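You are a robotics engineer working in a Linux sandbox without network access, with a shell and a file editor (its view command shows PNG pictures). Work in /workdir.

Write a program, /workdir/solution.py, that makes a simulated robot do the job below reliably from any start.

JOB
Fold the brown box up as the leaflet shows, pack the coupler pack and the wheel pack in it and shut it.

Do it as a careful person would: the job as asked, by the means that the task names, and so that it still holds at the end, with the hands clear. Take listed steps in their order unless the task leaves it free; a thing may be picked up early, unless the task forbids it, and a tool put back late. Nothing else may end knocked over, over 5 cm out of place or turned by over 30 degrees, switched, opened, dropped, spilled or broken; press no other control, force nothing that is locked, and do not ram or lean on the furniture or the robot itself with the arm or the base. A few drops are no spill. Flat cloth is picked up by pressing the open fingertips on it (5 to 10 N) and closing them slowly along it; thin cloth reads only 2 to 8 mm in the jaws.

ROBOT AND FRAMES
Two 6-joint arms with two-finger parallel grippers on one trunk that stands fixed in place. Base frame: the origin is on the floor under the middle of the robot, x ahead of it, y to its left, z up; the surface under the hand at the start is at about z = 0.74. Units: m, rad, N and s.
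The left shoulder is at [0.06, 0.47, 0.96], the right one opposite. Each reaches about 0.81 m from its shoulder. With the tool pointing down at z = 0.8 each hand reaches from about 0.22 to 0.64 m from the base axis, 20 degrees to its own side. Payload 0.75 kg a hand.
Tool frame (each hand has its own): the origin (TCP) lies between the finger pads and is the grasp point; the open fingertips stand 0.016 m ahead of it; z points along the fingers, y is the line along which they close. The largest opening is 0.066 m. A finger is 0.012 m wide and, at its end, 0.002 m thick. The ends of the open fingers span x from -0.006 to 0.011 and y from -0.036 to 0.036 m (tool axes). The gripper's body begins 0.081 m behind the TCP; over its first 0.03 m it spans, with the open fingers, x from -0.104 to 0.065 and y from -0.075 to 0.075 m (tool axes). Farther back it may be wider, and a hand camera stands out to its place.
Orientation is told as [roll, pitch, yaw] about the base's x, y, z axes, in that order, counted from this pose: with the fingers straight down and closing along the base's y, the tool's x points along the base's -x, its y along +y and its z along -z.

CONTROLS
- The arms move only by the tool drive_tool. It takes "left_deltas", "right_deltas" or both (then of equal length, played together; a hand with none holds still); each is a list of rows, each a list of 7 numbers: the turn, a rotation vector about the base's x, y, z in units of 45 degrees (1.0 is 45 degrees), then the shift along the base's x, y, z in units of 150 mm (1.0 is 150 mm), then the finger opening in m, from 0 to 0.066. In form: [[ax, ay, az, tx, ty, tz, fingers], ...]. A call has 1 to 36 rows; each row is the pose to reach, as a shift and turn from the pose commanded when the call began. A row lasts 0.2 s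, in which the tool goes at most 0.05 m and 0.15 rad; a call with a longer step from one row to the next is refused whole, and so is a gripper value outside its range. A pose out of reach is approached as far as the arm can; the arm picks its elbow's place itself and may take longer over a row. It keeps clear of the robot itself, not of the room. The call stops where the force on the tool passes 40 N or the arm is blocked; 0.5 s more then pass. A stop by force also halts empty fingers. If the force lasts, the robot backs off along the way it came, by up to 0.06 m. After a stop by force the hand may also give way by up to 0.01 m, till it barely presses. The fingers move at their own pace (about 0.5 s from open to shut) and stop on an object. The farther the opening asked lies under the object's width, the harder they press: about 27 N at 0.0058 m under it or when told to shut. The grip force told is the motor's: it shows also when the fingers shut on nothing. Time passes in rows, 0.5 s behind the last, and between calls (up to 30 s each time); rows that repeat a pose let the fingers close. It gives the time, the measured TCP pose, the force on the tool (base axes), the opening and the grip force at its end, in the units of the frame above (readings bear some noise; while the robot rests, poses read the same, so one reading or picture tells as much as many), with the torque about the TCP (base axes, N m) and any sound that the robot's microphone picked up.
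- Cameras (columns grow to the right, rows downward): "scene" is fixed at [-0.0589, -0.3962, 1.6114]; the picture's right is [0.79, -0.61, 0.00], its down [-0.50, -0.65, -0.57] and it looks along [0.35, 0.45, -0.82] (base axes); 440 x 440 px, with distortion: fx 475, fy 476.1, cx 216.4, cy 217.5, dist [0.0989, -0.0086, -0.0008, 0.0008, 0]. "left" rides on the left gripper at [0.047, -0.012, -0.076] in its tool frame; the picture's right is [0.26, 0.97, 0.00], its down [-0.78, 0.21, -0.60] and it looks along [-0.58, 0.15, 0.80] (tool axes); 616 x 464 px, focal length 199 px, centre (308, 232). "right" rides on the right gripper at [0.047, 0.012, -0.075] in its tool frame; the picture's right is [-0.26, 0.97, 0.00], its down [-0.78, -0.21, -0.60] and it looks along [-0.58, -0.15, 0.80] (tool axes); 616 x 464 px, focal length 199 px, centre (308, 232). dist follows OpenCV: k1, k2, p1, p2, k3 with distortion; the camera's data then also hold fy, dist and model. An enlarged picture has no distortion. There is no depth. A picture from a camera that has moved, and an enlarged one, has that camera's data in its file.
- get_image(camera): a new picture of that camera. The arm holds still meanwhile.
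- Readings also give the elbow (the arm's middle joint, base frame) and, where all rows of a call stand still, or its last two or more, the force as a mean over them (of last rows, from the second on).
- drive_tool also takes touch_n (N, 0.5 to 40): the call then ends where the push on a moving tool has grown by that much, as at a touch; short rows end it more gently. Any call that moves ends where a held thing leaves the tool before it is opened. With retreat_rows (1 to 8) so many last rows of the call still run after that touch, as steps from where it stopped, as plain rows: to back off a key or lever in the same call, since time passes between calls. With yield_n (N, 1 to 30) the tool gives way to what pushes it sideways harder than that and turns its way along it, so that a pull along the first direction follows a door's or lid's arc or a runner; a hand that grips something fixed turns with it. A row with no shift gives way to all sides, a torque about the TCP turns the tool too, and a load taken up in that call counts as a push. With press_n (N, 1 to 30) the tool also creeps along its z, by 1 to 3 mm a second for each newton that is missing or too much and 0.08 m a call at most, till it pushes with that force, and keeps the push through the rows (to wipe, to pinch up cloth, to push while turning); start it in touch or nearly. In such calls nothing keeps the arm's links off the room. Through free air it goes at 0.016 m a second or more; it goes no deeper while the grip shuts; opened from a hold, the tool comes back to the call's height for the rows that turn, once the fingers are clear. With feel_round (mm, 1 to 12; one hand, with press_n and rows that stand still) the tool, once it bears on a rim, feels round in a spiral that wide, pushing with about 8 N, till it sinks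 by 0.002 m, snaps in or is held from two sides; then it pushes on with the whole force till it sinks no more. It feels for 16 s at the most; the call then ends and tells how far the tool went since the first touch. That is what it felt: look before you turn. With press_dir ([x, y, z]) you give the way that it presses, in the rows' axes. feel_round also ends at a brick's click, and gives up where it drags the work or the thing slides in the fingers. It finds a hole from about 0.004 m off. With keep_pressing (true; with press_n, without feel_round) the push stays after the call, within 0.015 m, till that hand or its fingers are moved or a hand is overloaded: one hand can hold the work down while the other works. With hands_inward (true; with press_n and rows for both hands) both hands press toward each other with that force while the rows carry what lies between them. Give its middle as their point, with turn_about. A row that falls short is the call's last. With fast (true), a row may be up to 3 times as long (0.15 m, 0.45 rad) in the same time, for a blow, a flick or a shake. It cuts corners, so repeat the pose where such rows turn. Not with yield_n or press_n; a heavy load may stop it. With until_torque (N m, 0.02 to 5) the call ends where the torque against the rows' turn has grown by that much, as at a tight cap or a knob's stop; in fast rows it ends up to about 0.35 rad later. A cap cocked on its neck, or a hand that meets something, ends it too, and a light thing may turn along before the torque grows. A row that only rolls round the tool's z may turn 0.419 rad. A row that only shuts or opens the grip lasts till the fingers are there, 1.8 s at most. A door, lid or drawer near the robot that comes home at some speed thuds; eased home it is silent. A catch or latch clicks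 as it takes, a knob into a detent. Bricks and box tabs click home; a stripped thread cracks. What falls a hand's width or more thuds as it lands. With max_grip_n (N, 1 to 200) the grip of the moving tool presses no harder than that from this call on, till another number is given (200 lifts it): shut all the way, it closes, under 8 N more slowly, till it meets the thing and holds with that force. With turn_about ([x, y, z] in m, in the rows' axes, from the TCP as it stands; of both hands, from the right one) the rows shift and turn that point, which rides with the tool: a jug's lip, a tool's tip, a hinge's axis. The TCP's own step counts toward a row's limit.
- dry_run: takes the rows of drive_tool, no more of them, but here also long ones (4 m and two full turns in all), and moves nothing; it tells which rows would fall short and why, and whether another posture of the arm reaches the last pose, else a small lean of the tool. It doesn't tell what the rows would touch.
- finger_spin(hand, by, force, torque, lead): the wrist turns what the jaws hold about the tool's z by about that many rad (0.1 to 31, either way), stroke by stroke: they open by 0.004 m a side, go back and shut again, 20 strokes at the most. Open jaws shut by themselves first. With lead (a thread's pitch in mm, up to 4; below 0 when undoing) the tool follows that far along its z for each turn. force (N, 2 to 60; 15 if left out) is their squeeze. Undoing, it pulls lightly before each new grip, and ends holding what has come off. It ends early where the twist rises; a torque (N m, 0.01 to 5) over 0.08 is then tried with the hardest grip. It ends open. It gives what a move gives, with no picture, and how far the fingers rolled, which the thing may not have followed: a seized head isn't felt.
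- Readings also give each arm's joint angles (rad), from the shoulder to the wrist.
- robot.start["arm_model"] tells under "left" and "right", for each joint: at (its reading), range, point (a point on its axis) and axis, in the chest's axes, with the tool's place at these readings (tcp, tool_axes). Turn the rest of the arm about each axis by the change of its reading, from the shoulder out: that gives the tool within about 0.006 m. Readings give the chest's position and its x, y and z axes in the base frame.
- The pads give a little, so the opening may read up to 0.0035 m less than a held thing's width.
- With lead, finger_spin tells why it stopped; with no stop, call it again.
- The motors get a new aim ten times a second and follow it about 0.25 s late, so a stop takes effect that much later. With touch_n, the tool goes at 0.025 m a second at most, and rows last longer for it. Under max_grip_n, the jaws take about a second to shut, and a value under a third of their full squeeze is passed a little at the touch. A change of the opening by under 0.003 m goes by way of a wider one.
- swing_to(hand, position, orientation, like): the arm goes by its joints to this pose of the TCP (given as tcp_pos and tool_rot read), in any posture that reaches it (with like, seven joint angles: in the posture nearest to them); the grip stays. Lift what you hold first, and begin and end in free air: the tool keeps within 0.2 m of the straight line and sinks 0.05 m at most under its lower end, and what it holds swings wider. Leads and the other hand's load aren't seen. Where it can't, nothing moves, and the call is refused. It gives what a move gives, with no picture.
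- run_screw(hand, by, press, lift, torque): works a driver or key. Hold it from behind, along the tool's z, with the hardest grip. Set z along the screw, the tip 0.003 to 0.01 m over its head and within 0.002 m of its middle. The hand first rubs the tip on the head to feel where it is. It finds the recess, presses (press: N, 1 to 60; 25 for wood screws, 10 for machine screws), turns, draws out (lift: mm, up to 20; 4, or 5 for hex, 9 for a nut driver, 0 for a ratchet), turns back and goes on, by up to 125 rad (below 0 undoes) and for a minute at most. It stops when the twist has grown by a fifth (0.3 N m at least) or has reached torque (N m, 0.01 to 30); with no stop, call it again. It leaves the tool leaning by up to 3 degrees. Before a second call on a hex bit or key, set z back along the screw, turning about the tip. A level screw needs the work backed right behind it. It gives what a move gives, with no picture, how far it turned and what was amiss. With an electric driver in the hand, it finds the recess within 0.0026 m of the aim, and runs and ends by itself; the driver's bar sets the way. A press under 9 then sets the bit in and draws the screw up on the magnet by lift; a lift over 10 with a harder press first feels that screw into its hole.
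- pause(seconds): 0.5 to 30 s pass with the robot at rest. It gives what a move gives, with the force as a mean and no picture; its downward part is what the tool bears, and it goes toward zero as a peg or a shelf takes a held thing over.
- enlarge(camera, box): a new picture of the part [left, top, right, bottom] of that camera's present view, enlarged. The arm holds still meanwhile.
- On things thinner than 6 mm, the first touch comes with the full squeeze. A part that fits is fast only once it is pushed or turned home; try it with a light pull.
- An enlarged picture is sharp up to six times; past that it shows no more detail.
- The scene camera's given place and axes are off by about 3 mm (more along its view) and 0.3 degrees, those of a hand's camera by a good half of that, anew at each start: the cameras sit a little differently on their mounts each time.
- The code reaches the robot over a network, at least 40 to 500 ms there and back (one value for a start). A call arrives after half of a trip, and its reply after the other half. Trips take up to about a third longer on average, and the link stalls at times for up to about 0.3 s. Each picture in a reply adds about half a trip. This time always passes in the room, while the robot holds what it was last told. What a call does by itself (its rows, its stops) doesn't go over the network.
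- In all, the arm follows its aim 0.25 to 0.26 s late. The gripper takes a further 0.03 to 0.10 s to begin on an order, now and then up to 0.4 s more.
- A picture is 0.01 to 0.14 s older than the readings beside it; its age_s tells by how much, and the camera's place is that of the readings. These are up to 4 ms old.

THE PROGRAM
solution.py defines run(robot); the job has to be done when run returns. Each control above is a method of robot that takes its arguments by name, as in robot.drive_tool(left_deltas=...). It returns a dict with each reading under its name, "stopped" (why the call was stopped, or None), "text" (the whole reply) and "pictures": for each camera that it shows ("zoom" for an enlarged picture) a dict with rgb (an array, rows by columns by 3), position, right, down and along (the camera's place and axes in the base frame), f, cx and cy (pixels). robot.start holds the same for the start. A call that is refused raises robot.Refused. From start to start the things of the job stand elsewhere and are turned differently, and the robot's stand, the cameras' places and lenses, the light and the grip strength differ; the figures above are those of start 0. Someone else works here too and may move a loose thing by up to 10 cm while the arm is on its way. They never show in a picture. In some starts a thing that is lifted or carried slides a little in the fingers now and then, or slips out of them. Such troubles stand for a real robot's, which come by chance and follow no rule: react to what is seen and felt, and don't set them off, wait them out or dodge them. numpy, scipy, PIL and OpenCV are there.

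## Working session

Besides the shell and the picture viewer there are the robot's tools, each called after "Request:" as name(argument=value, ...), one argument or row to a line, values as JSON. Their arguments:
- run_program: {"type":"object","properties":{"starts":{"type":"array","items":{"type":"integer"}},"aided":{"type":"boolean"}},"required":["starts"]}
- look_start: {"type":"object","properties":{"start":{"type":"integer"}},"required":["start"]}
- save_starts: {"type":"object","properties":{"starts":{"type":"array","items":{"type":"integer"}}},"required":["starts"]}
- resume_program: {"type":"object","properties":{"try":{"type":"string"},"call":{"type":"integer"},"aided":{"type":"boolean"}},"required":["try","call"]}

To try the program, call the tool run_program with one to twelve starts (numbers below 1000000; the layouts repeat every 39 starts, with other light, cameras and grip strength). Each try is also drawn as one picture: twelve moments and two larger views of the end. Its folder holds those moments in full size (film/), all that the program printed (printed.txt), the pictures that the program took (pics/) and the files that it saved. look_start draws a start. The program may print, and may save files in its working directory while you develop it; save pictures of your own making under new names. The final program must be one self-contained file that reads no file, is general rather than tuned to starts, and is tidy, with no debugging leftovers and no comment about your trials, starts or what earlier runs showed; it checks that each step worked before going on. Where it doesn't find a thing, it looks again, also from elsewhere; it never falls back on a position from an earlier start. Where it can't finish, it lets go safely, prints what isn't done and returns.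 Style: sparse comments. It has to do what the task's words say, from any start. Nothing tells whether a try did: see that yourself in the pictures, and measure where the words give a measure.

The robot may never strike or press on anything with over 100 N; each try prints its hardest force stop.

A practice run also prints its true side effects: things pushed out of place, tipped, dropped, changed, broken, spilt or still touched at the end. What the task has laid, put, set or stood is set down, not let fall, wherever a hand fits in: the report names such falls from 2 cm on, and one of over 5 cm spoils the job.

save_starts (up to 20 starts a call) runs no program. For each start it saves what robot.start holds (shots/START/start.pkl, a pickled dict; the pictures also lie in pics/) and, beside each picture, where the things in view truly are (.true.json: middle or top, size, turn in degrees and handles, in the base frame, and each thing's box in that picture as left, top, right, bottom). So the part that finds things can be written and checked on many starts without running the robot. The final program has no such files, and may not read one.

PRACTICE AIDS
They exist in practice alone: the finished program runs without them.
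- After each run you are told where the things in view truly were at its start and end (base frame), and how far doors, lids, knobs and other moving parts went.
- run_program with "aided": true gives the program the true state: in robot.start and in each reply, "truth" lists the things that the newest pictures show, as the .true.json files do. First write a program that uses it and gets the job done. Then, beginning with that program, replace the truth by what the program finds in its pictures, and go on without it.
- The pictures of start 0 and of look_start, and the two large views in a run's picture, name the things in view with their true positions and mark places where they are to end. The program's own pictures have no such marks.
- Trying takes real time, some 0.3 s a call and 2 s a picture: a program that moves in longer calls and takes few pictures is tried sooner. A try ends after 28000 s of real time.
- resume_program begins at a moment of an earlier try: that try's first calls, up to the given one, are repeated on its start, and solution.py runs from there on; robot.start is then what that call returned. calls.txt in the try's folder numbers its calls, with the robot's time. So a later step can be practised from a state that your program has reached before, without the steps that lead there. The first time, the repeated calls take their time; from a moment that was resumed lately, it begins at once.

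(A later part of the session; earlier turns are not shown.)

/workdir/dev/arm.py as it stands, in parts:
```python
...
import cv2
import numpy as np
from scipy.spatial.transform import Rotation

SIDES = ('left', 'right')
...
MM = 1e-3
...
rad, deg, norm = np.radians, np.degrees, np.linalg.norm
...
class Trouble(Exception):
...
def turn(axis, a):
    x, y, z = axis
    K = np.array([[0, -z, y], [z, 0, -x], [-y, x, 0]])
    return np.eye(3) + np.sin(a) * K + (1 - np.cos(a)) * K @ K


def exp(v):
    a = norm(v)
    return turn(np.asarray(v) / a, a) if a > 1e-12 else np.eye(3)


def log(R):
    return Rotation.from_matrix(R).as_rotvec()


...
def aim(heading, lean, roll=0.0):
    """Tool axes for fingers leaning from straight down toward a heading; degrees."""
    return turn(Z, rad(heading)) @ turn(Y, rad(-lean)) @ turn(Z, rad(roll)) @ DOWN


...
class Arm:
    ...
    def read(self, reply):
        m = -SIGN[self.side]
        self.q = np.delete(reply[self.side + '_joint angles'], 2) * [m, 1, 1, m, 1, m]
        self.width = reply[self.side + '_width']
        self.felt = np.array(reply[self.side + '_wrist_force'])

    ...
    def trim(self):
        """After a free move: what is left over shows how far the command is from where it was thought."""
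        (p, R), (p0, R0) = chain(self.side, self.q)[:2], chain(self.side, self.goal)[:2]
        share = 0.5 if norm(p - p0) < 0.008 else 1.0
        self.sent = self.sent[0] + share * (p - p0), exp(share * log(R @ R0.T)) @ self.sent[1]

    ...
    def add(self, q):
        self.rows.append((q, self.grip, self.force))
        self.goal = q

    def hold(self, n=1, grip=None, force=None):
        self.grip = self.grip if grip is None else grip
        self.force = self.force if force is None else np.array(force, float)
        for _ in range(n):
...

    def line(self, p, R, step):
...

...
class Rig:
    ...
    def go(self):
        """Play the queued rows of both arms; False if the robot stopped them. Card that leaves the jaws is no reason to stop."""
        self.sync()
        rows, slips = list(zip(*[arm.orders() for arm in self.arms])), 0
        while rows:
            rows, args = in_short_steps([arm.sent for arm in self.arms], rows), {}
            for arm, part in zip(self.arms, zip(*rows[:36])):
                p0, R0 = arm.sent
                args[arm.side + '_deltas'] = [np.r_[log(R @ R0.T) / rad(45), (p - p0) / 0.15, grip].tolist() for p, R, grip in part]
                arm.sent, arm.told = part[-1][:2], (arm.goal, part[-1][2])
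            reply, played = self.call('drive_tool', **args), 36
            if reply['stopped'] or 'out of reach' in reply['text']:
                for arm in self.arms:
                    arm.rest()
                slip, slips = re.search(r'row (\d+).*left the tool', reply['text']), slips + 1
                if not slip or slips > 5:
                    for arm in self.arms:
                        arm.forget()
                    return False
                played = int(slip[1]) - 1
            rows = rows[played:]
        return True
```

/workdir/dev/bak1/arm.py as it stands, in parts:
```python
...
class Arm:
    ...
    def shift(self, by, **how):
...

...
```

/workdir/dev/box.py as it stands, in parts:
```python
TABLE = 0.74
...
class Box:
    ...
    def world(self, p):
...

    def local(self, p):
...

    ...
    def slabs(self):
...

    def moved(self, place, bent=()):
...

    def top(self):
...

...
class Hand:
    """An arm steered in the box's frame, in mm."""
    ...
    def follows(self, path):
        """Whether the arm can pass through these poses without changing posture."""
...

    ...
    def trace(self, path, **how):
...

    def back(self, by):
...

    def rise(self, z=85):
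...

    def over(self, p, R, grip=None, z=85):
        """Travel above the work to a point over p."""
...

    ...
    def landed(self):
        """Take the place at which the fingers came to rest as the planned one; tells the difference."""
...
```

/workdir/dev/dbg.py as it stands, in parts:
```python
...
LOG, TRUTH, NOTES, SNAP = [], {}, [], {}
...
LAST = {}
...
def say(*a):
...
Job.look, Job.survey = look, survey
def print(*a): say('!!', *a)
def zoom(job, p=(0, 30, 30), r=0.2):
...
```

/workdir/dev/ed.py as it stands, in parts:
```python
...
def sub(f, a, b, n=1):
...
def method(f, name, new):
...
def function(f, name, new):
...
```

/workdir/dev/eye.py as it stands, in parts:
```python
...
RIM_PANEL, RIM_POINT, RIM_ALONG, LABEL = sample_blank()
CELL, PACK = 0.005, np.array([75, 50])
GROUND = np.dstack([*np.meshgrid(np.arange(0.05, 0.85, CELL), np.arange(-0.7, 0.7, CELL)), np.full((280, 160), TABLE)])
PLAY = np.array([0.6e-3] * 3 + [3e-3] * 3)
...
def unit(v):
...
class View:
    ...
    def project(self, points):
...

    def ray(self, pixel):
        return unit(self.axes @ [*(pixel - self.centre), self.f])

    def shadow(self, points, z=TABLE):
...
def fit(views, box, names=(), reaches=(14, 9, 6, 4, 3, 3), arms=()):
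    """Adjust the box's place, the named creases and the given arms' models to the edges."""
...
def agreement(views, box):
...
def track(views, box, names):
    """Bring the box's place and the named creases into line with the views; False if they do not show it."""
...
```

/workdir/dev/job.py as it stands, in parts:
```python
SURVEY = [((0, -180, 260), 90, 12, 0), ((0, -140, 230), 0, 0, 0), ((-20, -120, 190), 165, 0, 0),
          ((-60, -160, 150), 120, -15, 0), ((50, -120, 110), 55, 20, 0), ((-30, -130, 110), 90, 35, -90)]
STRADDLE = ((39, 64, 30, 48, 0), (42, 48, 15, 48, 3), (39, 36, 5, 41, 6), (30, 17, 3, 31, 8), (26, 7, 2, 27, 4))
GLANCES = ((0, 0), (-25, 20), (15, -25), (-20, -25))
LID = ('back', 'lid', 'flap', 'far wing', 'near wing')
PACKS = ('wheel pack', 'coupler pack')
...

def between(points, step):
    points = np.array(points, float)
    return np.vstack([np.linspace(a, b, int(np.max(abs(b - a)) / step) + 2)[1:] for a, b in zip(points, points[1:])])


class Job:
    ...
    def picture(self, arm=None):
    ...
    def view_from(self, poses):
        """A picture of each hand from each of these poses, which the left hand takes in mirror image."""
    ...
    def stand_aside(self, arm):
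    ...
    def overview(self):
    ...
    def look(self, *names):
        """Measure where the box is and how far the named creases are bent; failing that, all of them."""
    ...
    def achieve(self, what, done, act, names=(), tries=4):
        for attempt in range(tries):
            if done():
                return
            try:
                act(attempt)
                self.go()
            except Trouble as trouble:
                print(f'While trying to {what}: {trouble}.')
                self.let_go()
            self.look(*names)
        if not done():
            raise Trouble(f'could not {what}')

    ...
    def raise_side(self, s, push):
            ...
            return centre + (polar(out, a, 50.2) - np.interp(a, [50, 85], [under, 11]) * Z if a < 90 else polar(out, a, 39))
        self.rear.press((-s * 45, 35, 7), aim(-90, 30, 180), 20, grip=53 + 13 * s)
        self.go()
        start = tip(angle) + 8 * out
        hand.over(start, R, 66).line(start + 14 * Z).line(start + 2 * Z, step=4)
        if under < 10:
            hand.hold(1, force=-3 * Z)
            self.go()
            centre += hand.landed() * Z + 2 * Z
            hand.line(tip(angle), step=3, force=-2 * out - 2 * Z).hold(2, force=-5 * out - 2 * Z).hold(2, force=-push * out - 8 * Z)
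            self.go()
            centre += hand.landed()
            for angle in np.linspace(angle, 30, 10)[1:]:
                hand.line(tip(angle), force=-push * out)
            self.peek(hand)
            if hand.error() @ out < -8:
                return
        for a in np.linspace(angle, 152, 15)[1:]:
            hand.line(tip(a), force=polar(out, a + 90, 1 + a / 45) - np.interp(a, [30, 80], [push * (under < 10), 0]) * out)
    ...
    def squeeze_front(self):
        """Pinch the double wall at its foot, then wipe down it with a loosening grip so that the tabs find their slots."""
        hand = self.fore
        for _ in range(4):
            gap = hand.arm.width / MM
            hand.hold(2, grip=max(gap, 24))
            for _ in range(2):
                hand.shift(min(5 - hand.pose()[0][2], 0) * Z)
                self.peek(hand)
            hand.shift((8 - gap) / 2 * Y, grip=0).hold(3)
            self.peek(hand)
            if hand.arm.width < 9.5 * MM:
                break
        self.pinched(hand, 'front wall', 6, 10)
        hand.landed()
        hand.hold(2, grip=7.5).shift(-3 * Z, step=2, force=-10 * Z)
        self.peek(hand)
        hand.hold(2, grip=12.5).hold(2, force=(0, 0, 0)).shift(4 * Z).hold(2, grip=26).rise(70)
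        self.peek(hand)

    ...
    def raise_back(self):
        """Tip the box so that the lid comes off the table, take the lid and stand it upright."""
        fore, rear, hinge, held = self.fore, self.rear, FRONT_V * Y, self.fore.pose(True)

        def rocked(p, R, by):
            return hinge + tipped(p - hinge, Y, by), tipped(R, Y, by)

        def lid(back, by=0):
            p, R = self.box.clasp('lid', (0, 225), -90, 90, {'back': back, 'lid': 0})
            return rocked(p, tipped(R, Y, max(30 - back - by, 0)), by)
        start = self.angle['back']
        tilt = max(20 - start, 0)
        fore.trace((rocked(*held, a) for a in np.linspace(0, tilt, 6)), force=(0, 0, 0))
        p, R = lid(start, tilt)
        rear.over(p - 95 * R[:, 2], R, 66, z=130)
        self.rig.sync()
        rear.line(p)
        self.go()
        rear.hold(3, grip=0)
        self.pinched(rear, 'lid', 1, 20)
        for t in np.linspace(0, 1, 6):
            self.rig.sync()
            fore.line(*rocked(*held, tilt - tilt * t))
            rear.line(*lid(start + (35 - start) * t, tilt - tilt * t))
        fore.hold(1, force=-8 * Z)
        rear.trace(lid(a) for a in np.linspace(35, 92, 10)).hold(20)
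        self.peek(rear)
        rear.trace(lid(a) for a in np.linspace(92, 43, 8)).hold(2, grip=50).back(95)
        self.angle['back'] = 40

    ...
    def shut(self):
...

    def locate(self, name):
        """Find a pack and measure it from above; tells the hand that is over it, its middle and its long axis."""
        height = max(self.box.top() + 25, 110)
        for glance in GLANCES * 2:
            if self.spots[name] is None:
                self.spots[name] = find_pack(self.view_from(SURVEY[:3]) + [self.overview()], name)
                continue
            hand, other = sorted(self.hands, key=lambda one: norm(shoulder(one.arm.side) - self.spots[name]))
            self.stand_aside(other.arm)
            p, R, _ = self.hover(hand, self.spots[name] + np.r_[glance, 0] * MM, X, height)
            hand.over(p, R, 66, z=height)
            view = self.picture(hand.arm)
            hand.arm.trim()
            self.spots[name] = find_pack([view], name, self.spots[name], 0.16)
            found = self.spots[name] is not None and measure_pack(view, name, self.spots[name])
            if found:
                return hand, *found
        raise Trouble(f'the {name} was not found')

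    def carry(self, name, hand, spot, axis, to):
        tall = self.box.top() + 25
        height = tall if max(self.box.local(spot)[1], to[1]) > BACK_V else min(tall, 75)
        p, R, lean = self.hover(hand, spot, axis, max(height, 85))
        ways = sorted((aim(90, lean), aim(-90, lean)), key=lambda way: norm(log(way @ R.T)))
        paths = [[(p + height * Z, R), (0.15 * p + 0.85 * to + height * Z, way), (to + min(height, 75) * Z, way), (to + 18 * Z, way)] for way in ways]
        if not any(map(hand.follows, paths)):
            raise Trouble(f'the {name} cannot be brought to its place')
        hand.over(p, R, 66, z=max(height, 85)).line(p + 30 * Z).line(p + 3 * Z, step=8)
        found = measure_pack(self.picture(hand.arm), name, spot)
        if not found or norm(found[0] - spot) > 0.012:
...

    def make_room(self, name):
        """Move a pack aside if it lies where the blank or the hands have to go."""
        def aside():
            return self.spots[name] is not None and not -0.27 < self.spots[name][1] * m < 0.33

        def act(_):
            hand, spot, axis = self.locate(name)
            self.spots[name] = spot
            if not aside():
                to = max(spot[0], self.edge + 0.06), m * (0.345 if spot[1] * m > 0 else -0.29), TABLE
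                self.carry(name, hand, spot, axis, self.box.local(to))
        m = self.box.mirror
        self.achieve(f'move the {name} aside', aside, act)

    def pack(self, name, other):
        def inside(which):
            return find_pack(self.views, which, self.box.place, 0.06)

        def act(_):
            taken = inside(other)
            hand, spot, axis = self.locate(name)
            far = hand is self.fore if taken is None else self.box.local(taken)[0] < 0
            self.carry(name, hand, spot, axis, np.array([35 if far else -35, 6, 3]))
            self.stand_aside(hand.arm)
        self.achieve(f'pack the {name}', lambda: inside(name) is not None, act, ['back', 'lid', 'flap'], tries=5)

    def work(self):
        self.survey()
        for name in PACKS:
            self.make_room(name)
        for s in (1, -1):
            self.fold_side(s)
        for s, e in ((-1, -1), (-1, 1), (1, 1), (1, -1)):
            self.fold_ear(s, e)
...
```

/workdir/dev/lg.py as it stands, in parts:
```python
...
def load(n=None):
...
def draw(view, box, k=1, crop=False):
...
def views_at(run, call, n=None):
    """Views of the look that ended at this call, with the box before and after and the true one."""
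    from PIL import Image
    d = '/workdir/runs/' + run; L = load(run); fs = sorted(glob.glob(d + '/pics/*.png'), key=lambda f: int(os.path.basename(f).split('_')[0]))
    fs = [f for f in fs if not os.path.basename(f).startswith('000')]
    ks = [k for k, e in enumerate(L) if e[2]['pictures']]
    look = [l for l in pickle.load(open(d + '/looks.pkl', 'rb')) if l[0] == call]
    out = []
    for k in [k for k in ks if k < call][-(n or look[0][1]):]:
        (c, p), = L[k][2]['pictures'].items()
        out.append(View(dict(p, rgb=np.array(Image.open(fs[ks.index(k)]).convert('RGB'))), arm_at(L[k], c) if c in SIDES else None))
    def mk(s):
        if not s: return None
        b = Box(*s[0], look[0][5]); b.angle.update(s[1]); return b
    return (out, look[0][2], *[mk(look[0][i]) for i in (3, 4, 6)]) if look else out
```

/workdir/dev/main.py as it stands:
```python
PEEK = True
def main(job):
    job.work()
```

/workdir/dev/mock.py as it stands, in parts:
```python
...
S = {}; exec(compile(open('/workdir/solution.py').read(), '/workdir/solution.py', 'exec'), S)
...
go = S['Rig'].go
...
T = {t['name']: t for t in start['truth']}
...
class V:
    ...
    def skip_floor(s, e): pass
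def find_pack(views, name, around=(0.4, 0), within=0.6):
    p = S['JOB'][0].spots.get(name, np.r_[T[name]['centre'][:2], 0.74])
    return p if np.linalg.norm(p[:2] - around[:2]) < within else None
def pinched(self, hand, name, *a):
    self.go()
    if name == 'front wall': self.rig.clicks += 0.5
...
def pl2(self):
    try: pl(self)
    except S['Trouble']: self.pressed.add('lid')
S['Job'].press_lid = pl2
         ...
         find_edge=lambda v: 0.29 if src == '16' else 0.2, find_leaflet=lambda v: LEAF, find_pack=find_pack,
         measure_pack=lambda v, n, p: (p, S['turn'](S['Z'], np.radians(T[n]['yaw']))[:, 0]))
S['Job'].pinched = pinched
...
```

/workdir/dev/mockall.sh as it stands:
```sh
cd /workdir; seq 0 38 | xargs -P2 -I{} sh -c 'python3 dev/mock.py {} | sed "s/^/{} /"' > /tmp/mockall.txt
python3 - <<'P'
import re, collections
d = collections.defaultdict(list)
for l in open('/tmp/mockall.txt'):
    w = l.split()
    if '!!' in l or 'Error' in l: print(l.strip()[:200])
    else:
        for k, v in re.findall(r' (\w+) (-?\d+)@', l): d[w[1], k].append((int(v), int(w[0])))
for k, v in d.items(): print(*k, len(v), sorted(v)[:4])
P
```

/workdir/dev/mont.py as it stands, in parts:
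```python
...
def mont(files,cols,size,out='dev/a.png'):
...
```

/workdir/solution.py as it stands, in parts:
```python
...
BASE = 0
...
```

```bash
cd /workdir/dev && cp eye.py bak1/eye_058.py && cp job.py bak1/job_058.py && cp arm.py bak1/arm_058.py && PYTHONPATH=.:$PYTHONPATH python3 - <<'P'
from ed import *
sub('arm', "import numpy as np\n", "import numpy as np\nfrom scipy.optimize import least_squares\n")
sub('arm', "if not slip or slips > 5:", "if not slip or slips > 5 or any(arm.grip == 0 for arm in self.arms):")
sub('arm', "Card that leaves the jaws is no reason to stop.", "Card that leaves loose jaws is no reason to stop.")
sub('eye', "CELL, PACK = 0.005, np.array([75, 50])\n", """CELL = 0.005
CUBOID = np.array(list(product((-0.5, 0.5), repeat=3))) * [75, 50, 17]
COMPASS = np.array([turn(Z, a)[:2, 0] for a in rad(np.arange(0, 360, 15))]).T
""")
sub('eye', """    def ray(self, pixel):
        return unit(self.axes @ [*(pixel - self.centre), self.f])
""", """    def ray(self, pixels):
        return unit((pixels - self.centre) @ self.axes[:, :2].T + self.f * self.axes[:, 2])
""")
function('eye', 'measure_pack', '''
def pack_extent(view, name, around):
    """How far a pack's colour reaches in each direction of the picture; None if too little of it shows."""
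    pixels = np.argwhere(cv2.medianBlur(np.uint8(view.packs[name] > 0.9), 3))[:, ::-1]
    pixels = pixels[norm(np.cross(view.ray(pixels), around - view.eye), axis=1) < 0.07]
    return (pixels @ COMPASS).max(0) if len(pixels) > 150 else None


def pack_gaps(view, extent, middle, axes):
    """By how many mm a pack in this pose would stand out beyond what is seen of it."""
    reach = (view.project(middle + CUBOID * MM @ axes.T) @ COMPASS).max(0)
    return (reach - extent) / view.f * ((middle - view.eye) @ view.axes[:, 2]) / MM


def measure_pack(views, name, rough):
    """Middle and axes of a pack, however it lies; None unless the views agree on them."""
    seen = [(view, pack_extent(view, name, rough)) for view in views]
    seen = [one for one in seen if one[1] is not None]

    def misfit(x):
        gap = np.concatenate([pack_gaps(*one, x[:3], exp(x[3:])) for one in seen]) / 2
        return np.sign(gap) * np.sqrt(np.where(gap > 0, np.log1p(gap ** 2), 2 * np.hypot(1, gap) - 2))
    if len(seen) < 3:
        return None
    starts = [turn(Z, yaw) @ exp(tip) for yaw in rad([0, 45, 90, 135]) for tip in (0 * X, 1.5 * X, Y, -Y)]
    best = min((least_squares(misfit, np.r_[rough + 0.015 * Z, log(R)], x_scale='jac', max_nfev=25) for R in starts), key=lambda one: one.cost)
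    if np.mean(abs(best.fun) < 1.1) > 0.6:
        return best.x[:3], exp(best.x[3:])
''')
sub('job', "GLANCES = ((0, 0), (-25, 20), (15, -25), (-20, -25))", "GLANCES = ((0, 0), (90, 20), (-90, 20), (0, 20), (45, 30), (-45, 30))")
sub('job', """        hand.hold(2, grip=12.5).hold(2, force=(0, 0, 0)).shift(4 * Z).hold(2, grip=26).rise(70)
""", """        hand.landed()
        hand.hold(2, force=(0, 0, 0)).shift(4 * Z, grip=26).hold(1).rise(70)
""")
method('job', 'hover', '')
method('job', 'locate', '''
    def locate(self, name):
        """Find a pack and measure it from several sides; tells the hand that is over it, its middle and its axes."""
        height = max(self.box.top() + 25, 110)
        for _ in range(3):
            if self.spots[name] is None:
                self.spots[name] = find_pack(self.view_from(SURVEY[:3]) + [self.overview()], name)
            spot, self.spots[name], views = self.spots[name], None, []
            if spot is None:
                continue
            hand, other = self.hands[::1 if spot[1] * self.box.mirror > 0.12 else -1]
            self.stand_aside(other.arm)
            for heading, lean in GLANCES:
                R = aim(heading, lean, -heading)
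                p = self.box.local(spot) - height * R[:, 2] / -R[2, 2]
                if not hand.follows([(p, R)]):
                    continue
                hand.over(p, R, 66, z=height)
                views.append(self.picture(hand.arm))
                hand.arm.trim()
                spot = find_pack(views, name, spot, 0.16)
                if spot is None:
                    break
                found = measure_pack(views, name, spot)
                if found:
                    self.spots[name] = np.r_[found[0][:2], TABLE]
                    return hand, *found
        raise Trouble(f'the {name} was not found')
''')
method('job', 'carry', '''
    def route(self, start, end, hang):
        """Poses that take a pack from start to end: low over the table, and clear over the box."""
        (p, R), (to, way) = start, end
        card = self.box.local(np.vstack([np.linspace(slab, np.roll(slab, 2, 0), 9).reshape(-1, 3) for slab in self.box.slabs()]))
        for t in np.linspace(0, 1, int(norm(to - p) / 19) + 2):
            at = p + (to - p) * t
            under = card[norm(card[:, :2] - at[:2], axis=1) < 80, 2].max(initial=8)
            yield np.r_[at[:2], max(under + hang + 22, at[2] + 15)], exp(log(way @ R.T) * min(2 * t, 1)) @ R

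    def ways_to_carry(self, middle, axes, to):
        """Paths from a grip across a pack to a pose that lays it down at `to`, as flat as the hand can lean."""
        middle, axes = self.box.local(middle), self.box.axes().T @ axes
        if tilt(axes) < 12:
            axes = levelling(axes) @ axes
            middle[2] = middle[2] if middle[2] > 19 else 9
        for lean, sense, half in product((0, 15, -15, 30, -30), (1, -1), (0, np.pi)):
            across = axes[:, 1 if abs(axes[2, 1]) < 0.7 else 2]
            across = across * sense * np.copysign(1, across[1])
            along = turn(across, rad(lean)) @ unit(across * across[2] - Z)
            p, R = middle + 6 * along, np.c_[np.cross(across, along), across, along]
            level = levelling(axes)
            u, v, _ = level @ across
            level = turn(Z, half - np.arctan(v / (u or 1e-9))) @ level
            corners = middle - p + CUBOID @ axes.T
            hang, rest = -corners[:, 2].min(), -(corners @ level[2]).min()
            end = to + rest * Z, level @ R
            if end[1][2, 2] < -0.8:
                yield [(p, R), *self.route((p, R), end, max(hang, rest)), (end[0] + 15 * Z, end[1]), end]

    def carry(self, name, hand, middle, axes, to):
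        height = max(self.box.top() + 25, 85)
        for path in self.ways_to_carry(middle, axes, to):
            p, R = path[0]
            if hand.follows([(np.r_[p[:2], height], R), *path]):
                break
        else:
            raise Trouble(f'the {name} cannot be brought to its place')
        hand.over(p - 45 * R[:, 2], R, 66, z=height)
        for short, step in ((45, 20), (0, 8)):
            hand.line(p - short * R[:, 2], step=step)
            view = self.picture(hand.arm)
            extent = pack_extent(view, name, middle)
            if extent is None or pack_gaps(view, extent, middle, axes).min() < -12:
                raise Trouble(f'the {name} has moved')
        hand.hold(3, grip=0)
        self.pinched(hand, name, 12, 53)
        hand.trace(path[1:-1], step=25)
        self.pinched(hand, name, 12, 53)
        hand.line(*path[-1], step=4).hold(1, force=-3 * Z)
        self.pinched(hand, name, 12, 53)
        hand.hold(2, grip=58, force=(0, 0, 0)).back(40).rise()
        self.spots[name] = self.box.world(to * [1, 1, 0])
''')
method('job', 'make_room', '''
    def make_room(self, name):
        """Move a pack aside if it lies where the blank or the hands have to go."""
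        def aside():
            return self.spots[name] is not None and not -0.27 < self.spots[name][1] * m < 0.33

        def act(_):
            hand, middle, axes = self.locate(name)
            if not aside():
                to = max(middle[0], self.edge + 0.06), m * (0.345 if hand is self.rear else -0.29), TABLE
                self.carry(name, hand, middle, axes, self.box.local(to))
        m = self.box.mirror
        self.achieve(f'move the {name} aside', aside, act, tries=6)
''')
method('job', 'pack', '''
    def pack(self, name, other):
        """Set a pack down in its half of the box. One that stands or leans is first laid on the table."""
        def inside(which):
            return find_pack(self.views, which, self.box.place, 0.06)

        def act(attempt):
            taken = inside(other) if other in self.finished else None
            self.finished.discard(name)
            hand, middle, axes = self.locate(name)
            far = hand is self.fore if taken is None else self.box.local(taken)[0] < 0
            if tilt(axes) > 12:
                self.carry(name, hand, middle, axes, (-210 if hand is self.fore else 360) * Y)
            else:
                self.carry(name, hand, middle, axes, np.array([35 if far else -35, 6, 3]))
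                self.finished.add(name)
            self.stand_aside(hand.arm)
        self.achieve(f'pack the {name}', lambda: name in self.finished and inside(name) is not None, act, ['back', 'lid', 'flap'], tries=10)
''')
sub('job', "def between(points, step):", '''def tilt(axes):
    return deg(np.arccos(min(abs(axes[2, 2]), 1)))


def levelling(axes):
    """The turn, of 35 degrees at most, that brings a pack nearest to lying flat."""
    return turn(unit(np.cross(axes[:, 2] * np.copysign(1, axes[2, 2]), Z) + 1e-9 * X), rad(min(tilt(axes), 35)))


def between(points, step):''')
s=open('job.py').read().replace('self.pressed','self.finished').replace("tilt = max(20 - start, 0)","rock = max(20 - start, 0)").replace("np.linspace(0, tilt, 6)","np.linspace(0, rock, 6)").replace("lid(start, tilt)","lid(start, rock)").replace("tilt - tilt * t","rock - rock * t")
open('job.py','w').write(s)
s=open('mock.py').read().replace('self.pressed','self.finished').replace("""measure_pack=lambda v, n, p: (p, S['turn'](S['Z'], np.radians(T[n]['yaw']))[:, 0]))""","""pack_extent=lambda *a: 1, pack_gaps=lambda *a: np.zeros(1),
         measure_pack=lambda v, n, p: len(v) > 2 and (p + [0, 0, 0.0085], S['turn'](S['Z'], np.radians(T[n]['yaw']))))""")
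open('mock.py','w').write(s)
P
grep -n 'tilt' job.py; cd ..; python3 dev/build.py 1 -n; time sh dev/mockall.sh
```

```text
29:def tilt(axes):
35:    return turn(unit(np.cross(axes[:, 2] * np.copysign(1, axes[2, 2]), Z) + 1e-9 * X), rad(min(tilt(axes), 35)))
547:        if tilt(axes) < 12:
611:            if tilt(axes) > 12:
0 !! Traceback run:1460 main:1470 work:1340 pack:1328 achieve:843 act:1320 locate:1237 find_pack:60 | TypeError("'NoneType' object is not subscriptable") mock 492 s
1 !! Traceback run:1460 main:1470 work:1340 pack:1328 achieve:843 act:1320 locate:1237 find_pack:60 | TypeError("'NoneType' object is not subscriptable") mock 491 s
3 !! Traceback run:1460 main:1470 work:1340 pack:1328 achieve:843 act:1320 locate:1237 find_pack:60 | TypeError("'NoneType' object is not subscriptable") mock 490 s
2 !! Traceback run:1460 main:1470 work:1340 pack:1328 achieve:843 act:1320 locate:1237 find_pack:60 | TypeError("'NoneType' object is not subscriptable") mock 490 s
5 !! Traceback run:1460 main:1470 work:1333 make_room:1310 achieve:843 act:1305 locate:1237 find_pack:60 | TypeError("'NoneType' object is not subscriptable") mock 24 s
6 !! Traceback run:1460 main:1470 work:1333 make_room:1310 achieve:843 act:1305 locate:1237 find_pack:60 | TypeError("'NoneType' object is not subscriptable") mock 24 s
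7 !! Traceback run:1460 main:1470 work:1333 make_room:1310 achieve:843 act:1305 locate:1237 find_pack:60 | TypeError("'NoneType' object is not subscriptable") mock 26 s
4 !! Traceback run:1460 main:1470 work:1340 pack:1328 achieve:843 act:1320 locate:1237 find_pack:60 | TypeError("'NoneType' object is not subscriptable") mock 491 s
9 !! Traceback run:1460 main:1470 work:1333 make_room:1310 achieve:843 act:1305 locate:1237 find_pack:60 | TypeError("'NoneType' object is not subscriptable") mock 24 s
8 !! Traceback run:1460 main:1470 work:1340 pack:1328 achieve:843 act:1320 locate:1237 find_pack:60 | TypeError("'NoneType' object is not subscriptable") mock 490 s
10 !! Traceback run:1460 main:1470 work:1340 pack:1328 achieve:843 act:1320 locate:1237 find_pack:60 | TypeError("'NoneType' object is not subscriptable") mock 491 s
12 !! Traceback run:1460 main:1470 work:1333 make_room:1310 achieve:843 act:1305 locate:1237 find_pack:60 | TypeError("'NoneType' object is not subscriptable") mock 23 s
13 !! Traceback run:1460 main:1470 work:1333 make_room:1310 achieve:843 act:1305 locate:1237 find_pack:60 | TypeError("'NoneType' object is not subscriptable") mock 25 s
11 !! Traceback run:1460 main:1470 work:1340 pack:1328 achieve:843 act:1320 locate:1237 find_pack:60 | TypeError("'NoneType' object is not subscriptable") mock 491 s
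15 !! Traceback run:1460 main:1470 work:1333 make_room:1310 achieve:843 act:1305 locate:1237 find_pack:60 | TypeError("'NoneType' object is not subscriptable") mock 24 s
14 !! Traceback run:1460 main:1470 work:1340 pack:1328 achieve:843 act:1320 locate:1237 find_pack:60 | TypeError("'NoneType' object is not subscriptable") mock 491 s
16 !! Traceback run:1460 main:1470 work:1340 pack:1328 achieve:843 act:1320 locate:1237 find_pack:60 | TypeError("'NoneType' object is not subscriptable") mock 494 s
17 !! Traceback run:1460 main:1470 work:1340 pack:1328 achieve:843 act:1320 locate:1237 find_pack:60 | TypeError("'NoneType' object is not subscriptable") mock 493 s
19 !! Traceback run:1460 main:1470 work:1333 make_room:1310 achieve:843 act:1305 locate:1237 find_pack:60 | TypeError("'NoneType' object is not subscriptable") mock 24 s
18 !! Traceback run:1460 main:1470 work:1340 pack:1328 achieve:843 act:1320 locate:1237 find_pack:60 | TypeError("'NoneType' object is not subscriptable") mock 489 s
21 !! Traceback run:1460 main:1470 work:1333 make_room:1310 achieve:843 act:1305 locate:1237 find_pack:60 | TypeError("'NoneType' object is not subscriptable") mock 24 s
20 !! Traceback run:1460 main:1470 work:1340 pack:1328 achieve:843 act:1320 locate:1237 find_pack:60 | TypeError("'NoneType' object is not subscriptable") mock 491 s
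22 !! Traceback run:1460 main:1470 work:1340 pack:1328 achieve:843 act:1320 locate:1237 find_pack:60 | TypeError("'NoneType' object is not subscriptable") mock 492 s
24 !! Traceback run:1460 main:1470 work:1333 make_room:1310 achieve:843 act:1305 locate:1237 find_pack:60 | TypeError("'NoneType' object is not subscriptable") mock 25 s
23 !! Traceback run:1460 main:1470 work:1340 pack:1328 achieve:843 act:1320 locate:1237 find_pack:60 | TypeError("'NoneType' object is not subscriptable") mock 491 s
26 !! Traceback run:1460 main:1470 work:1333 make_room:1310 achieve:843 act:1305 locate:1237 find_pack:60 | TypeError("'NoneType' object is not subscriptable") mock 25 s
25 !! Traceback run:1460 main:1470 work:1340 pack:1328 achieve:843 act:1320 locate:1237 find_pack:60 | TypeError("'NoneType' object is not subscriptable") mock 490 s
28 !! Traceback run:1460 main:1470 work:1333 make_room:1310 achieve:843 act:1305 locate:1237 find_pack:60 | TypeError("'NoneType' object is not subscriptable") mock 23 s
27 !! Traceback run:1460 main:1470 work:1340 pack:1328 achieve:843 act:1320 locate:1237 find_pack:60 | TypeError("'NoneType' object is not subscriptable") mock 491 s
29 !! Traceback run:1460 main:1470 work:1340 pack:1328 achieve:843 act:1320 locate:1237 find_pack:60 | TypeError("'NoneType' object is not subscriptable") mock 494 s
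31 !! Traceback run:1460 main:1470 work:1333 make_room:1310 achieve:843 act:1305 locate:1237 find_pack:60 | TypeError("'NoneType' object is not subscriptable") mock 25 s
32 !! Traceback run:1460 main:1470 work:1333 make_room:1310 achieve:843 act:1305 locate:1237 find_pack:60 | TypeError("'NoneType' object is not subscriptable") mock 25 s
33 !! Traceback run:1460 main:1470 work:1333 make_room:1310 achieve:843 act:1305 locate:1237 find_pack:60 | TypeError("'NoneType' object is not subscriptable") mock 26 s
34 !! Traceback run:1460 main:1470 work:1333 make_room:1310 achieve:843 act:1305 locate:1237 find_pack:60 | TypeError("'NoneType' object is not subscriptable") mock 26 s
30 !! Traceback run:1460 main:1470 work:1340 pack:1328 achieve:843 act:1320 locate:1237 find_pack:60 | TypeError("'NoneType' object is not subscriptable") mock 494 s
36 !! Traceback run:1460 main:1470 work:1333 make_room:1310 achieve:843 act:1305 locate:1237 find_pack:60 | TypeError("'NoneType' object is not subscriptable") mock 24 s
37 !! Traceback run:1460 main:1470 work:1333 make_room:1310 achieve:843 act:1305 locate:1237 find_pack:60 | TypeError("'NoneType' object is not subscriptable") mock 24 s
35 !! Traceback run:1460 main:1470 work:1340 pack:1328 achieve:843 act:1320 locate:1237 find_pack:60 | TypeError("'NoneType' object is not subscriptable") mock 490 s
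38 !! Traceback run:1460 main:1470 work:1340 pack:1328 achieve:843 act:1320 locate:1237 find_pack:60 | TypeError("'NoneType' object is not subscriptable") mock 492 s
fold_side/raise_side:913 hands 21 [(-6, 0), (-6, 1), (-6, 2), (-6, 3)]
fold_lid/raise_back:1113 hands 21 [(-4, 0), (-4, 1), (-4, 2), (-4, 3)]
fold_lid/let_go_front:1084 hands 21 [(-4, 0), (-4, 1), (-4, 2), (-4, 3)]
fold_ear/centre:940 platform 1 [(-3, 35)]
fold_ear/centre:844 platform 1 [(-3, 35)]
real	1m1.761s
user	1m58.784s
sys	0m1.617s
```

```bash
cd /workdir/dev && PYTHONPATH=.:$PYTHONPATH python3 - <<'P'
from ed import *
sub('mock', "    p = S['JOB'][0].spots.get(name, np.r_[T[name]['centre'][:2], 0.74])\n", "    p = WHERE.get(name, np.r_[T[name]['centre'][:2], 0.74])\n")
sub('mock', "def pinched(", "WHERE = {}\ncarry = S['Job'].carry\ndef carry2(self, name, *a): carry(self, name, *a); WHERE[name] = self.spots[name]\nS['Job'].carry = carry2\ndef pinched(")
sub('job', """            under = card[norm(card[:, :2] - at[:2], axis=1) < 80, 2].max(initial=8)
            yield np.r_[at[:2], max(under + hang + 22, at[2] + 15)], exp(log(way @ R.T) * min(2 * t, 1)) @ R
""", """            clear = card[:, 2] + np.interp(norm(card[:, :2] - at[:2], axis=1), [70, 110, 130, 170], [hang + 24, -70, -70, -200])
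            yield np.r_[at[:2], max(*clear, hang + 28, at[2] + 15)], exp(log(way @ R.T) * min(2 * t, 1)) @ R
""")
P
sed -i "s/if '!!' in l or 'Error' in l: print(l.strip()\[:200\])/if '!!' in l or 'Error' in l: d['!!', l[l.find('!!'):][:150].split(' mock')[0].strip()].append((0, int(w[0])))/" mockall.sh; cd ..; python3 dev/build.py 1 -n; sh dev/mockall.sh
```

```text
fold_side/raise_side:913 hands 39 [(-6, 0), (-6, 1), (-6, 2), (-6, 3)]
fold_lid/raise_back:1113 hands 39 [(-4, 0), (-4, 1), (-4, 2), (-4, 3)]
fold_lid/let_go_front:1084 hands 39 [(-4, 0), (-4, 1), (-4, 2), (-4, 3)]
fold_side/slide:881 sing 1 [(-4, 5)]
fold_side/slide:844 sing 1 [(-4, 5)]
pack/carry:1293 leaf 1 [(-12, 6)]
fold_ear/centre:940 platform 3 [(-4, 9), (-4, 15), (-3, 35)]
fold_ear/centre:844 platform 3 [(-4, 9), (-4, 15), (-3, 35)]
fold_lid/fold_wing:1127 platform 2 [(-1, 9), (-1, 15)]
fold_side/raise_side:900 leaf 1 [(-1, 15)]
fold_ear/turn_ear:959 leaf 1 [(-9, 15)]
fold_ear/turn_ear:961 leaf 1 [(-3, 15)]
fold_ear/turn_ear:964 leaf 1 [(-3, 15)]
fold_lid/fold_wing:1127 sing 1 [(-2, 15)]
fold_lid/let_go_front:1084 sing 1 [(-2, 15)]
pack:844 stretch 1 [(-1, 35)]
```

```bash
cd /workdir/dev && PYTHONPATH=.:$PYTHONPATH python3 - <<'P'
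from ed import *
sub('job', """            at = p + (to - p) * t
""", """            early = min(2 * t, 1)
            at = p + (to - p) * [early, t, t]
""")
sub('job', "exp(log(way @ R.T) * min(2 * t, 1)) @ R", "exp(log(way @ R.T) * early) @ R")
sub('dbg', "def print(*a)", '''_locate = Job.locate
def locate(self, name):
    def true():
        t = TRUTH[name]; b = LAST['box']
        return f"true {b.local(t['centre']).round()} yaw {t['yaw'] % 180:.0f} tilt {t['tilt']}"
    try: hand, c, A = _locate(self, name)
    except Trouble:
        if name in TRUTH: say('== lost', name[0], true())
        raise
    if name in TRUTH: say('==', len(LOG) + BASE, name[0], self.box.local(c).round(), f"yaw {deg(np.arctan2(A[1, 0], A[0, 0])) % 180:.0f} tilt {tilt(A):.0f}", true())
    return hand, c, A
Job.locate = locate
SLIPS = {}
_carry = Job.carry
def carry(self, name, hand, middle, axes, to):
    if not SLIPS.get(name) or to[2] < 2 or abs(self.box.local(middle)[1]) < abs(SLIPS[name][0]) + 30: return _carry(self, name, hand, middle, axes, to)
    v = SLIPS[name].pop(0); say('== SLIP at', v)
    def trace(path, **how):
        k = int(np.argmin([abs(p[1] - v) for p, R in path]))
        Hand.trace(hand, path[:k + 1], **how); hand.hold(0, grip=56); Hand.trace(hand, path[k + 1:k + 3], **how)
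        self.go(); raise Trouble('test slip')
    hand.trace = trace
    try: _carry(self, name, hand, middle, axes, to)
    finally: del hand.trace
Job.carry = carry
def print(*a)''')
P
cat > main.py <<'P'
PEEK = True
def main(job):
    job.finished = {'tabs'}; job.look()
    SLIPS['coupler pack'] = [170]
    job.pack(*PACKS[::job.box.mirror]); job.pack(*PACKS[::-job.box.mirror]); job.shut()
P
cd ..; python3 dev/build.py 058_start415:229 -n
```

```text
resume runs/058_start415 229
```

Request:
resume_program(
  try="058_start415",
  call=229,
  aided=true,
)

```text
start 415: the program ran to its end; ended at 1072 s after 185 calls; force stops 1, the hardest at 40 N; side effects: none; picture: runs/059_start415/film.png
truly, at the start (base frame, m): brown box middle [0.342, -0.017, 0.741], turned -11.0 degrees; coupler pack middle [0.325, 0.496, 0.748], turned 76.0 degrees; brown box inside top [0.343, -0.015, 0.743], turned -11.0 degrees; wheel pack middle [0.455, -0.334, 0.748], turned 162.0 degrees; brown box front wall middle [0.323, -0.11, 0.741], turned to -0.0 degrees (shut 90.0, open 0.0); brown box wall top middle [0.318, -0.138, 0.741], turned to -0.0 degrees (shut 90.0, open 0.0); brown box inner wall middle [0.312, -0.166, 0.741], turned to -0.0 degrees (shut 90.0, open 0.0); brown box right front ear middle [0.443, -0.134, 0.741], turned to -0.0 degrees (shut 90.0, open 0.0); brown box left front ear middle [0.204, -0.086, 0.741], turned to -0.0 degrees (shut 90.0, open 0.0); brown box left lid wing middle [0.27, 0.189, 0.741], turned to 0.0 degrees (shut 90.0, open 0.0); brown box lid middle [0.379, 0.164, 0.741], turned to -0.0 degrees (shut 90.0, open 0.0); brown box right side middle [0.462, -0.041, 0.741], turned to 0.0 degrees (shut 90.0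, open 0.0); brown box left back ear middle [0.241, 0.099, 0.741], turned to 0.0 degrees (shut 90.0, open 0.0); brown box back wall middle [0.361, 0.076, 0.741], turned to -0.0 degrees (shut 90.0, open 0.0); brown box left side middle [0.222, 0.007, 0.741], turned to 0.0 degrees (shut 90.0, open 0.0); brown box lid flap middle [0.395, 0.247, 0.741], turned to 0.0 degrees (shut 90.0, open 0.0)
truly, at the end (base frame, m): brown box middle [0.366, -0.024, 0.741], turned -4.0 degrees; brown box wall top middle [0.361, -0.09, 0.793], turned to 85.3 degrees (shut 90.0, open 0.0); brown box lid flap middle [0.362, -0.082, 0.77], turned to 86.8 degrees (shut 90.0, open 0.0); brown box front wall middle [0.361, -0.093, 0.767], turned to 89.5 degrees (shut 90.0, open 0.0); brown box inner wall middle [0.362, -0.086, 0.768], turned to 93.9 degrees (shut 90.0, open 0.0); brown box lid middle [0.367, -0.017, 0.792], turned to 93.0 degrees (shut 90.0, open 0.0); brown box left lid wing middle [0.275, -0.013, 0.773], turned to 90.4 degrees (shut 90.0, open 0.0); brown box right side middle [0.463, -0.031, 0.767], turned to 89.9 degrees (shut 90.0, open 0.0); brown box left side middle [0.27, -0.017, 0.767], turned to 89.9 degrees (shut 90.0, open 0.0); brown box back wall middle [0.372, 0.046, 0.767], turned to 87.5 degrees (shut 90.0, open 0.0); brown box left back ear middle [0.303, 0.047, 0.767], turned to 89.5 degrees (shut 90.0, open 0.0); box leaflet middle [0.692, 0.042, 0.873], turned -85.0 degrees
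truly, parts that move: brown box front wall turns from 90 (shut) to 0 (open) degrees: -0 at the start, -2.5 to 90.6 on the way, 89.5 at the end; brown box wall top turns from 90 (shut) to 0 (open) degrees: -0 at the start, -0.3 to 97.4 on the way, 85.3 at the end; brown box inner wall turns from 90 (shut) to 0 (open) degrees: -0 at the start, -0 to 109.4 on the way, 93.9 at the end; brown box right front ear turns from 90 (shut) to 0 (open) degrees: -0 at the start, -69.2 to 142.2 on the way, 89.6 at the end; brown box left front ear turns from 90 (shut) to 0 (open) degrees: -0 at the start, -59.9 to 142.5 on the way, 89.6 at the end; brown box left lid wing turns from 90 (shut) to 0 (open) degrees: 0 at the start, 0 to 153.8 on the way, 90.4 at the end; brown box lid turns from 90 (shut) to 0 (open) degrees: -0 at the start, -9 to 93 on the way, 93 at the end; brown box right side turns from 90 (shut) to 0 (open) degrees: 0 at the start, 0 to 158.2 on the way, 89.9 at the end
```

```bash
cd /workdir && grep -E '^(==|!!|##)' runs/059_start415/notes.txt | cut -c1-130 | sed -E 's/ t[0-9]+ / /; s/While trying to //'
```

```text
## look 232 at 368 -14 -2.6 err 2.9 -4.8 0.1 q0.81/2 fs=90 ns=90 ffe=92 nfe=111(90) fbe=89 nbe=93(87) front=91 top=52(87) inn
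== 251 w [ 65. -99.  36.] yaw 23 tilt 89 true [  64. -104.   37.] yaw 81 tilt 90
## look 262 at 368 -14 -2.5 err 3.3 -4.7 0.1 q0.86/2
== 268 w [   0. -242.    6.] yaw 90 tilt 7 true [   0. -245.    8.] yaw 89 tilt 180
## look 280 at 368 -15 -2.5 err 3.2 -5.4 0.1 q0.81/2
== 286 c [-60. 505.   8.] yaw 75 tilt 10 true [-63. 503.   8.] yaw 76 tilt 0
== SLIP at 170
!! pack the coupler pack: test slip.
## look 309 at 368 -10 -2.9 err 2.7 -2.7 0.1 q0.67/4 fs=76(90) nfe=123(90) fbe=79(87) front=97(89) top=-38(87) inner=66(92) b
== 328 c [-32. 196.  12.] yaw 89 tilt 25 true [-34. 197.  12.] yaw 88 tilt 0
!! pack the coupler pack: the coupler pack is not between the fingers.
## look 339 at 357 -8 -2.4 err 1.3 -0.1 -0.4 q0.70/2 back=8(14) lid=-12(-2) flap=77(66)
== 345 c [-49. 193.   8.] yaw 95 tilt 6 true [-50. 196.  12.] yaw 94 tilt 1
## look 365 at 359 -15 -1.9 err 2.0 -5.2 -0.3 q0.80/2 fs=89 ffe=78(90) nfe=102(90) nbe=82(87) front=113(89) inner=59(92) back
## look 376 at 370 -15 -3.9 err 2.1 -4.7 -0.5 q0.83/2 back=39 flap=26
## look 387 at 369 -19 -3.9 err 1.6 -4.1 -0.2 q0.83/2 nw=93 flap=-9
## look 398 at 369 -24 -4.2 err 1.8 -5.1 -0.4 q0.81/2 back=32 flap=67
## look 414 at 369 -30 -4.4 err 2.1 -6.0 0.0 q0.75/2 back=83(88) lid=91 fw=67(88) nw=77(90) flap=96(87)
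## DONE
```

```bash
cd /workdir/dev && grep -E '^## look (309|365)' ../runs/059_start415/notes.txt | cut -c120-; cat > t8.py <<'P'
from lg import *
ims=[]
for call in (309,365):
    V,names,b0,b1,bt=views_at('059_start415',call-229)
    for v in V: v.skip_floor(0.21)
    b=b0.moved(b0.place); ok=track(V[:2],b,names)
    print(call,len(V),names,ok,[(n,round(b0.angle[n]),round(b.angle[n]),round(bt.angle[n])) for n in LID],(b0.place-bt.place)*1000)
    g=b0.moved(bt.place+[0.003,-0.004,0],{n:bt.angle[n] for n in LID}); fit(V[:2],g,names); print(agreement(V[:2],g),[round(g.angle[n]) for n in LID])
    ims+=[draw(v,g,2,True) for v in V[:2]]
mont(ims,4,380,'a.png')
P
python3 t8.py
```

```text
er=66(92) back=1(17)
59(92) back=18 lid=-1 nw=76 flap=65
309 4 ('back', 'lid', 'flap') False [('back', 28, 28, 17), ('lid', 1, 1, -2), ('flap', 66, 66, 66), ('far wing', 89, 89, 88), ('near wing', 92, 92, 91)] [ 3.1 -7.6  8.4]
0.08333333333333333 [22, 1, 66, 88, 91]
365 2 ('back', 'lid', 'flap') False [('back', 8, 8, 19), ('lid', -12, -12, -2), ('flap', 77, 77, 66), ('far wing', 89, 89, 88), ('near wing', 92, 92, 74)] [  0.5   2.1 -12.5]
0.04619565217391304 [7, -9, 66, 88, 74]
```

View /workdir/dev/a.png

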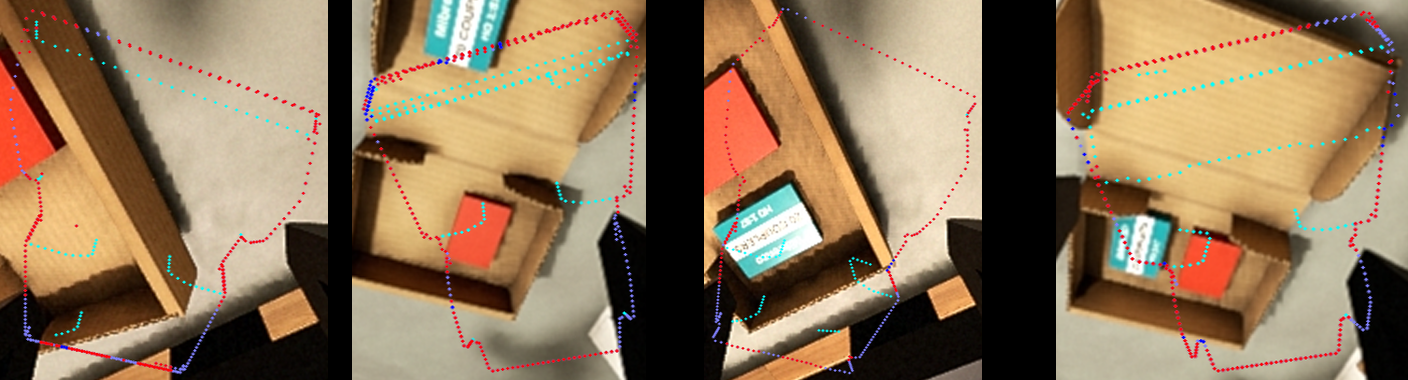

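```bash
cd /workdir/dev && ls ../runs/059_start415/pics | grep png | head -5 | tr '\n' ' '; ls ../runs/059_start415/pics | grep -c png; sed -i "s/^    ks = \[k for k, e in enumerate(L) if e\[2\]\['pictures'\]\]/&; fs = fs[len(fs) - len(ks):]/" lg.py; python3 -c "
from lg import *
print(sum(bool(e[2]['pictures']) for e in load('059_start415')))"; python3 t8.py
```

```text
272_right.png 274_left.png 275_right.png 277_right.png 279_left.png 84
83
309 4 ('back', 'lid', 'flap') False [('back', 28, 28, 17), ('lid', 1, 1, -2), ('flap', 66, 66, 66), ('far wing', 89, 89, 88), ('near wing', 92, 92, 91)] [ 3.1 -7.6  8.4]
0.3345388788426763 [-2, 6, 56, 88, 91]
365 2 ('back', 'lid', 'flap') False [('back', 8, 8, 19), ('lid', -12, -12, -2), ('flap', 77, 77, 66), ('far wing', 89, 89, 88), ('near wing', 92, 92, 74)] [  0.5   2.1 -12.5]
0.5934959349593496 [18, -1, 66, 88, 74]
```

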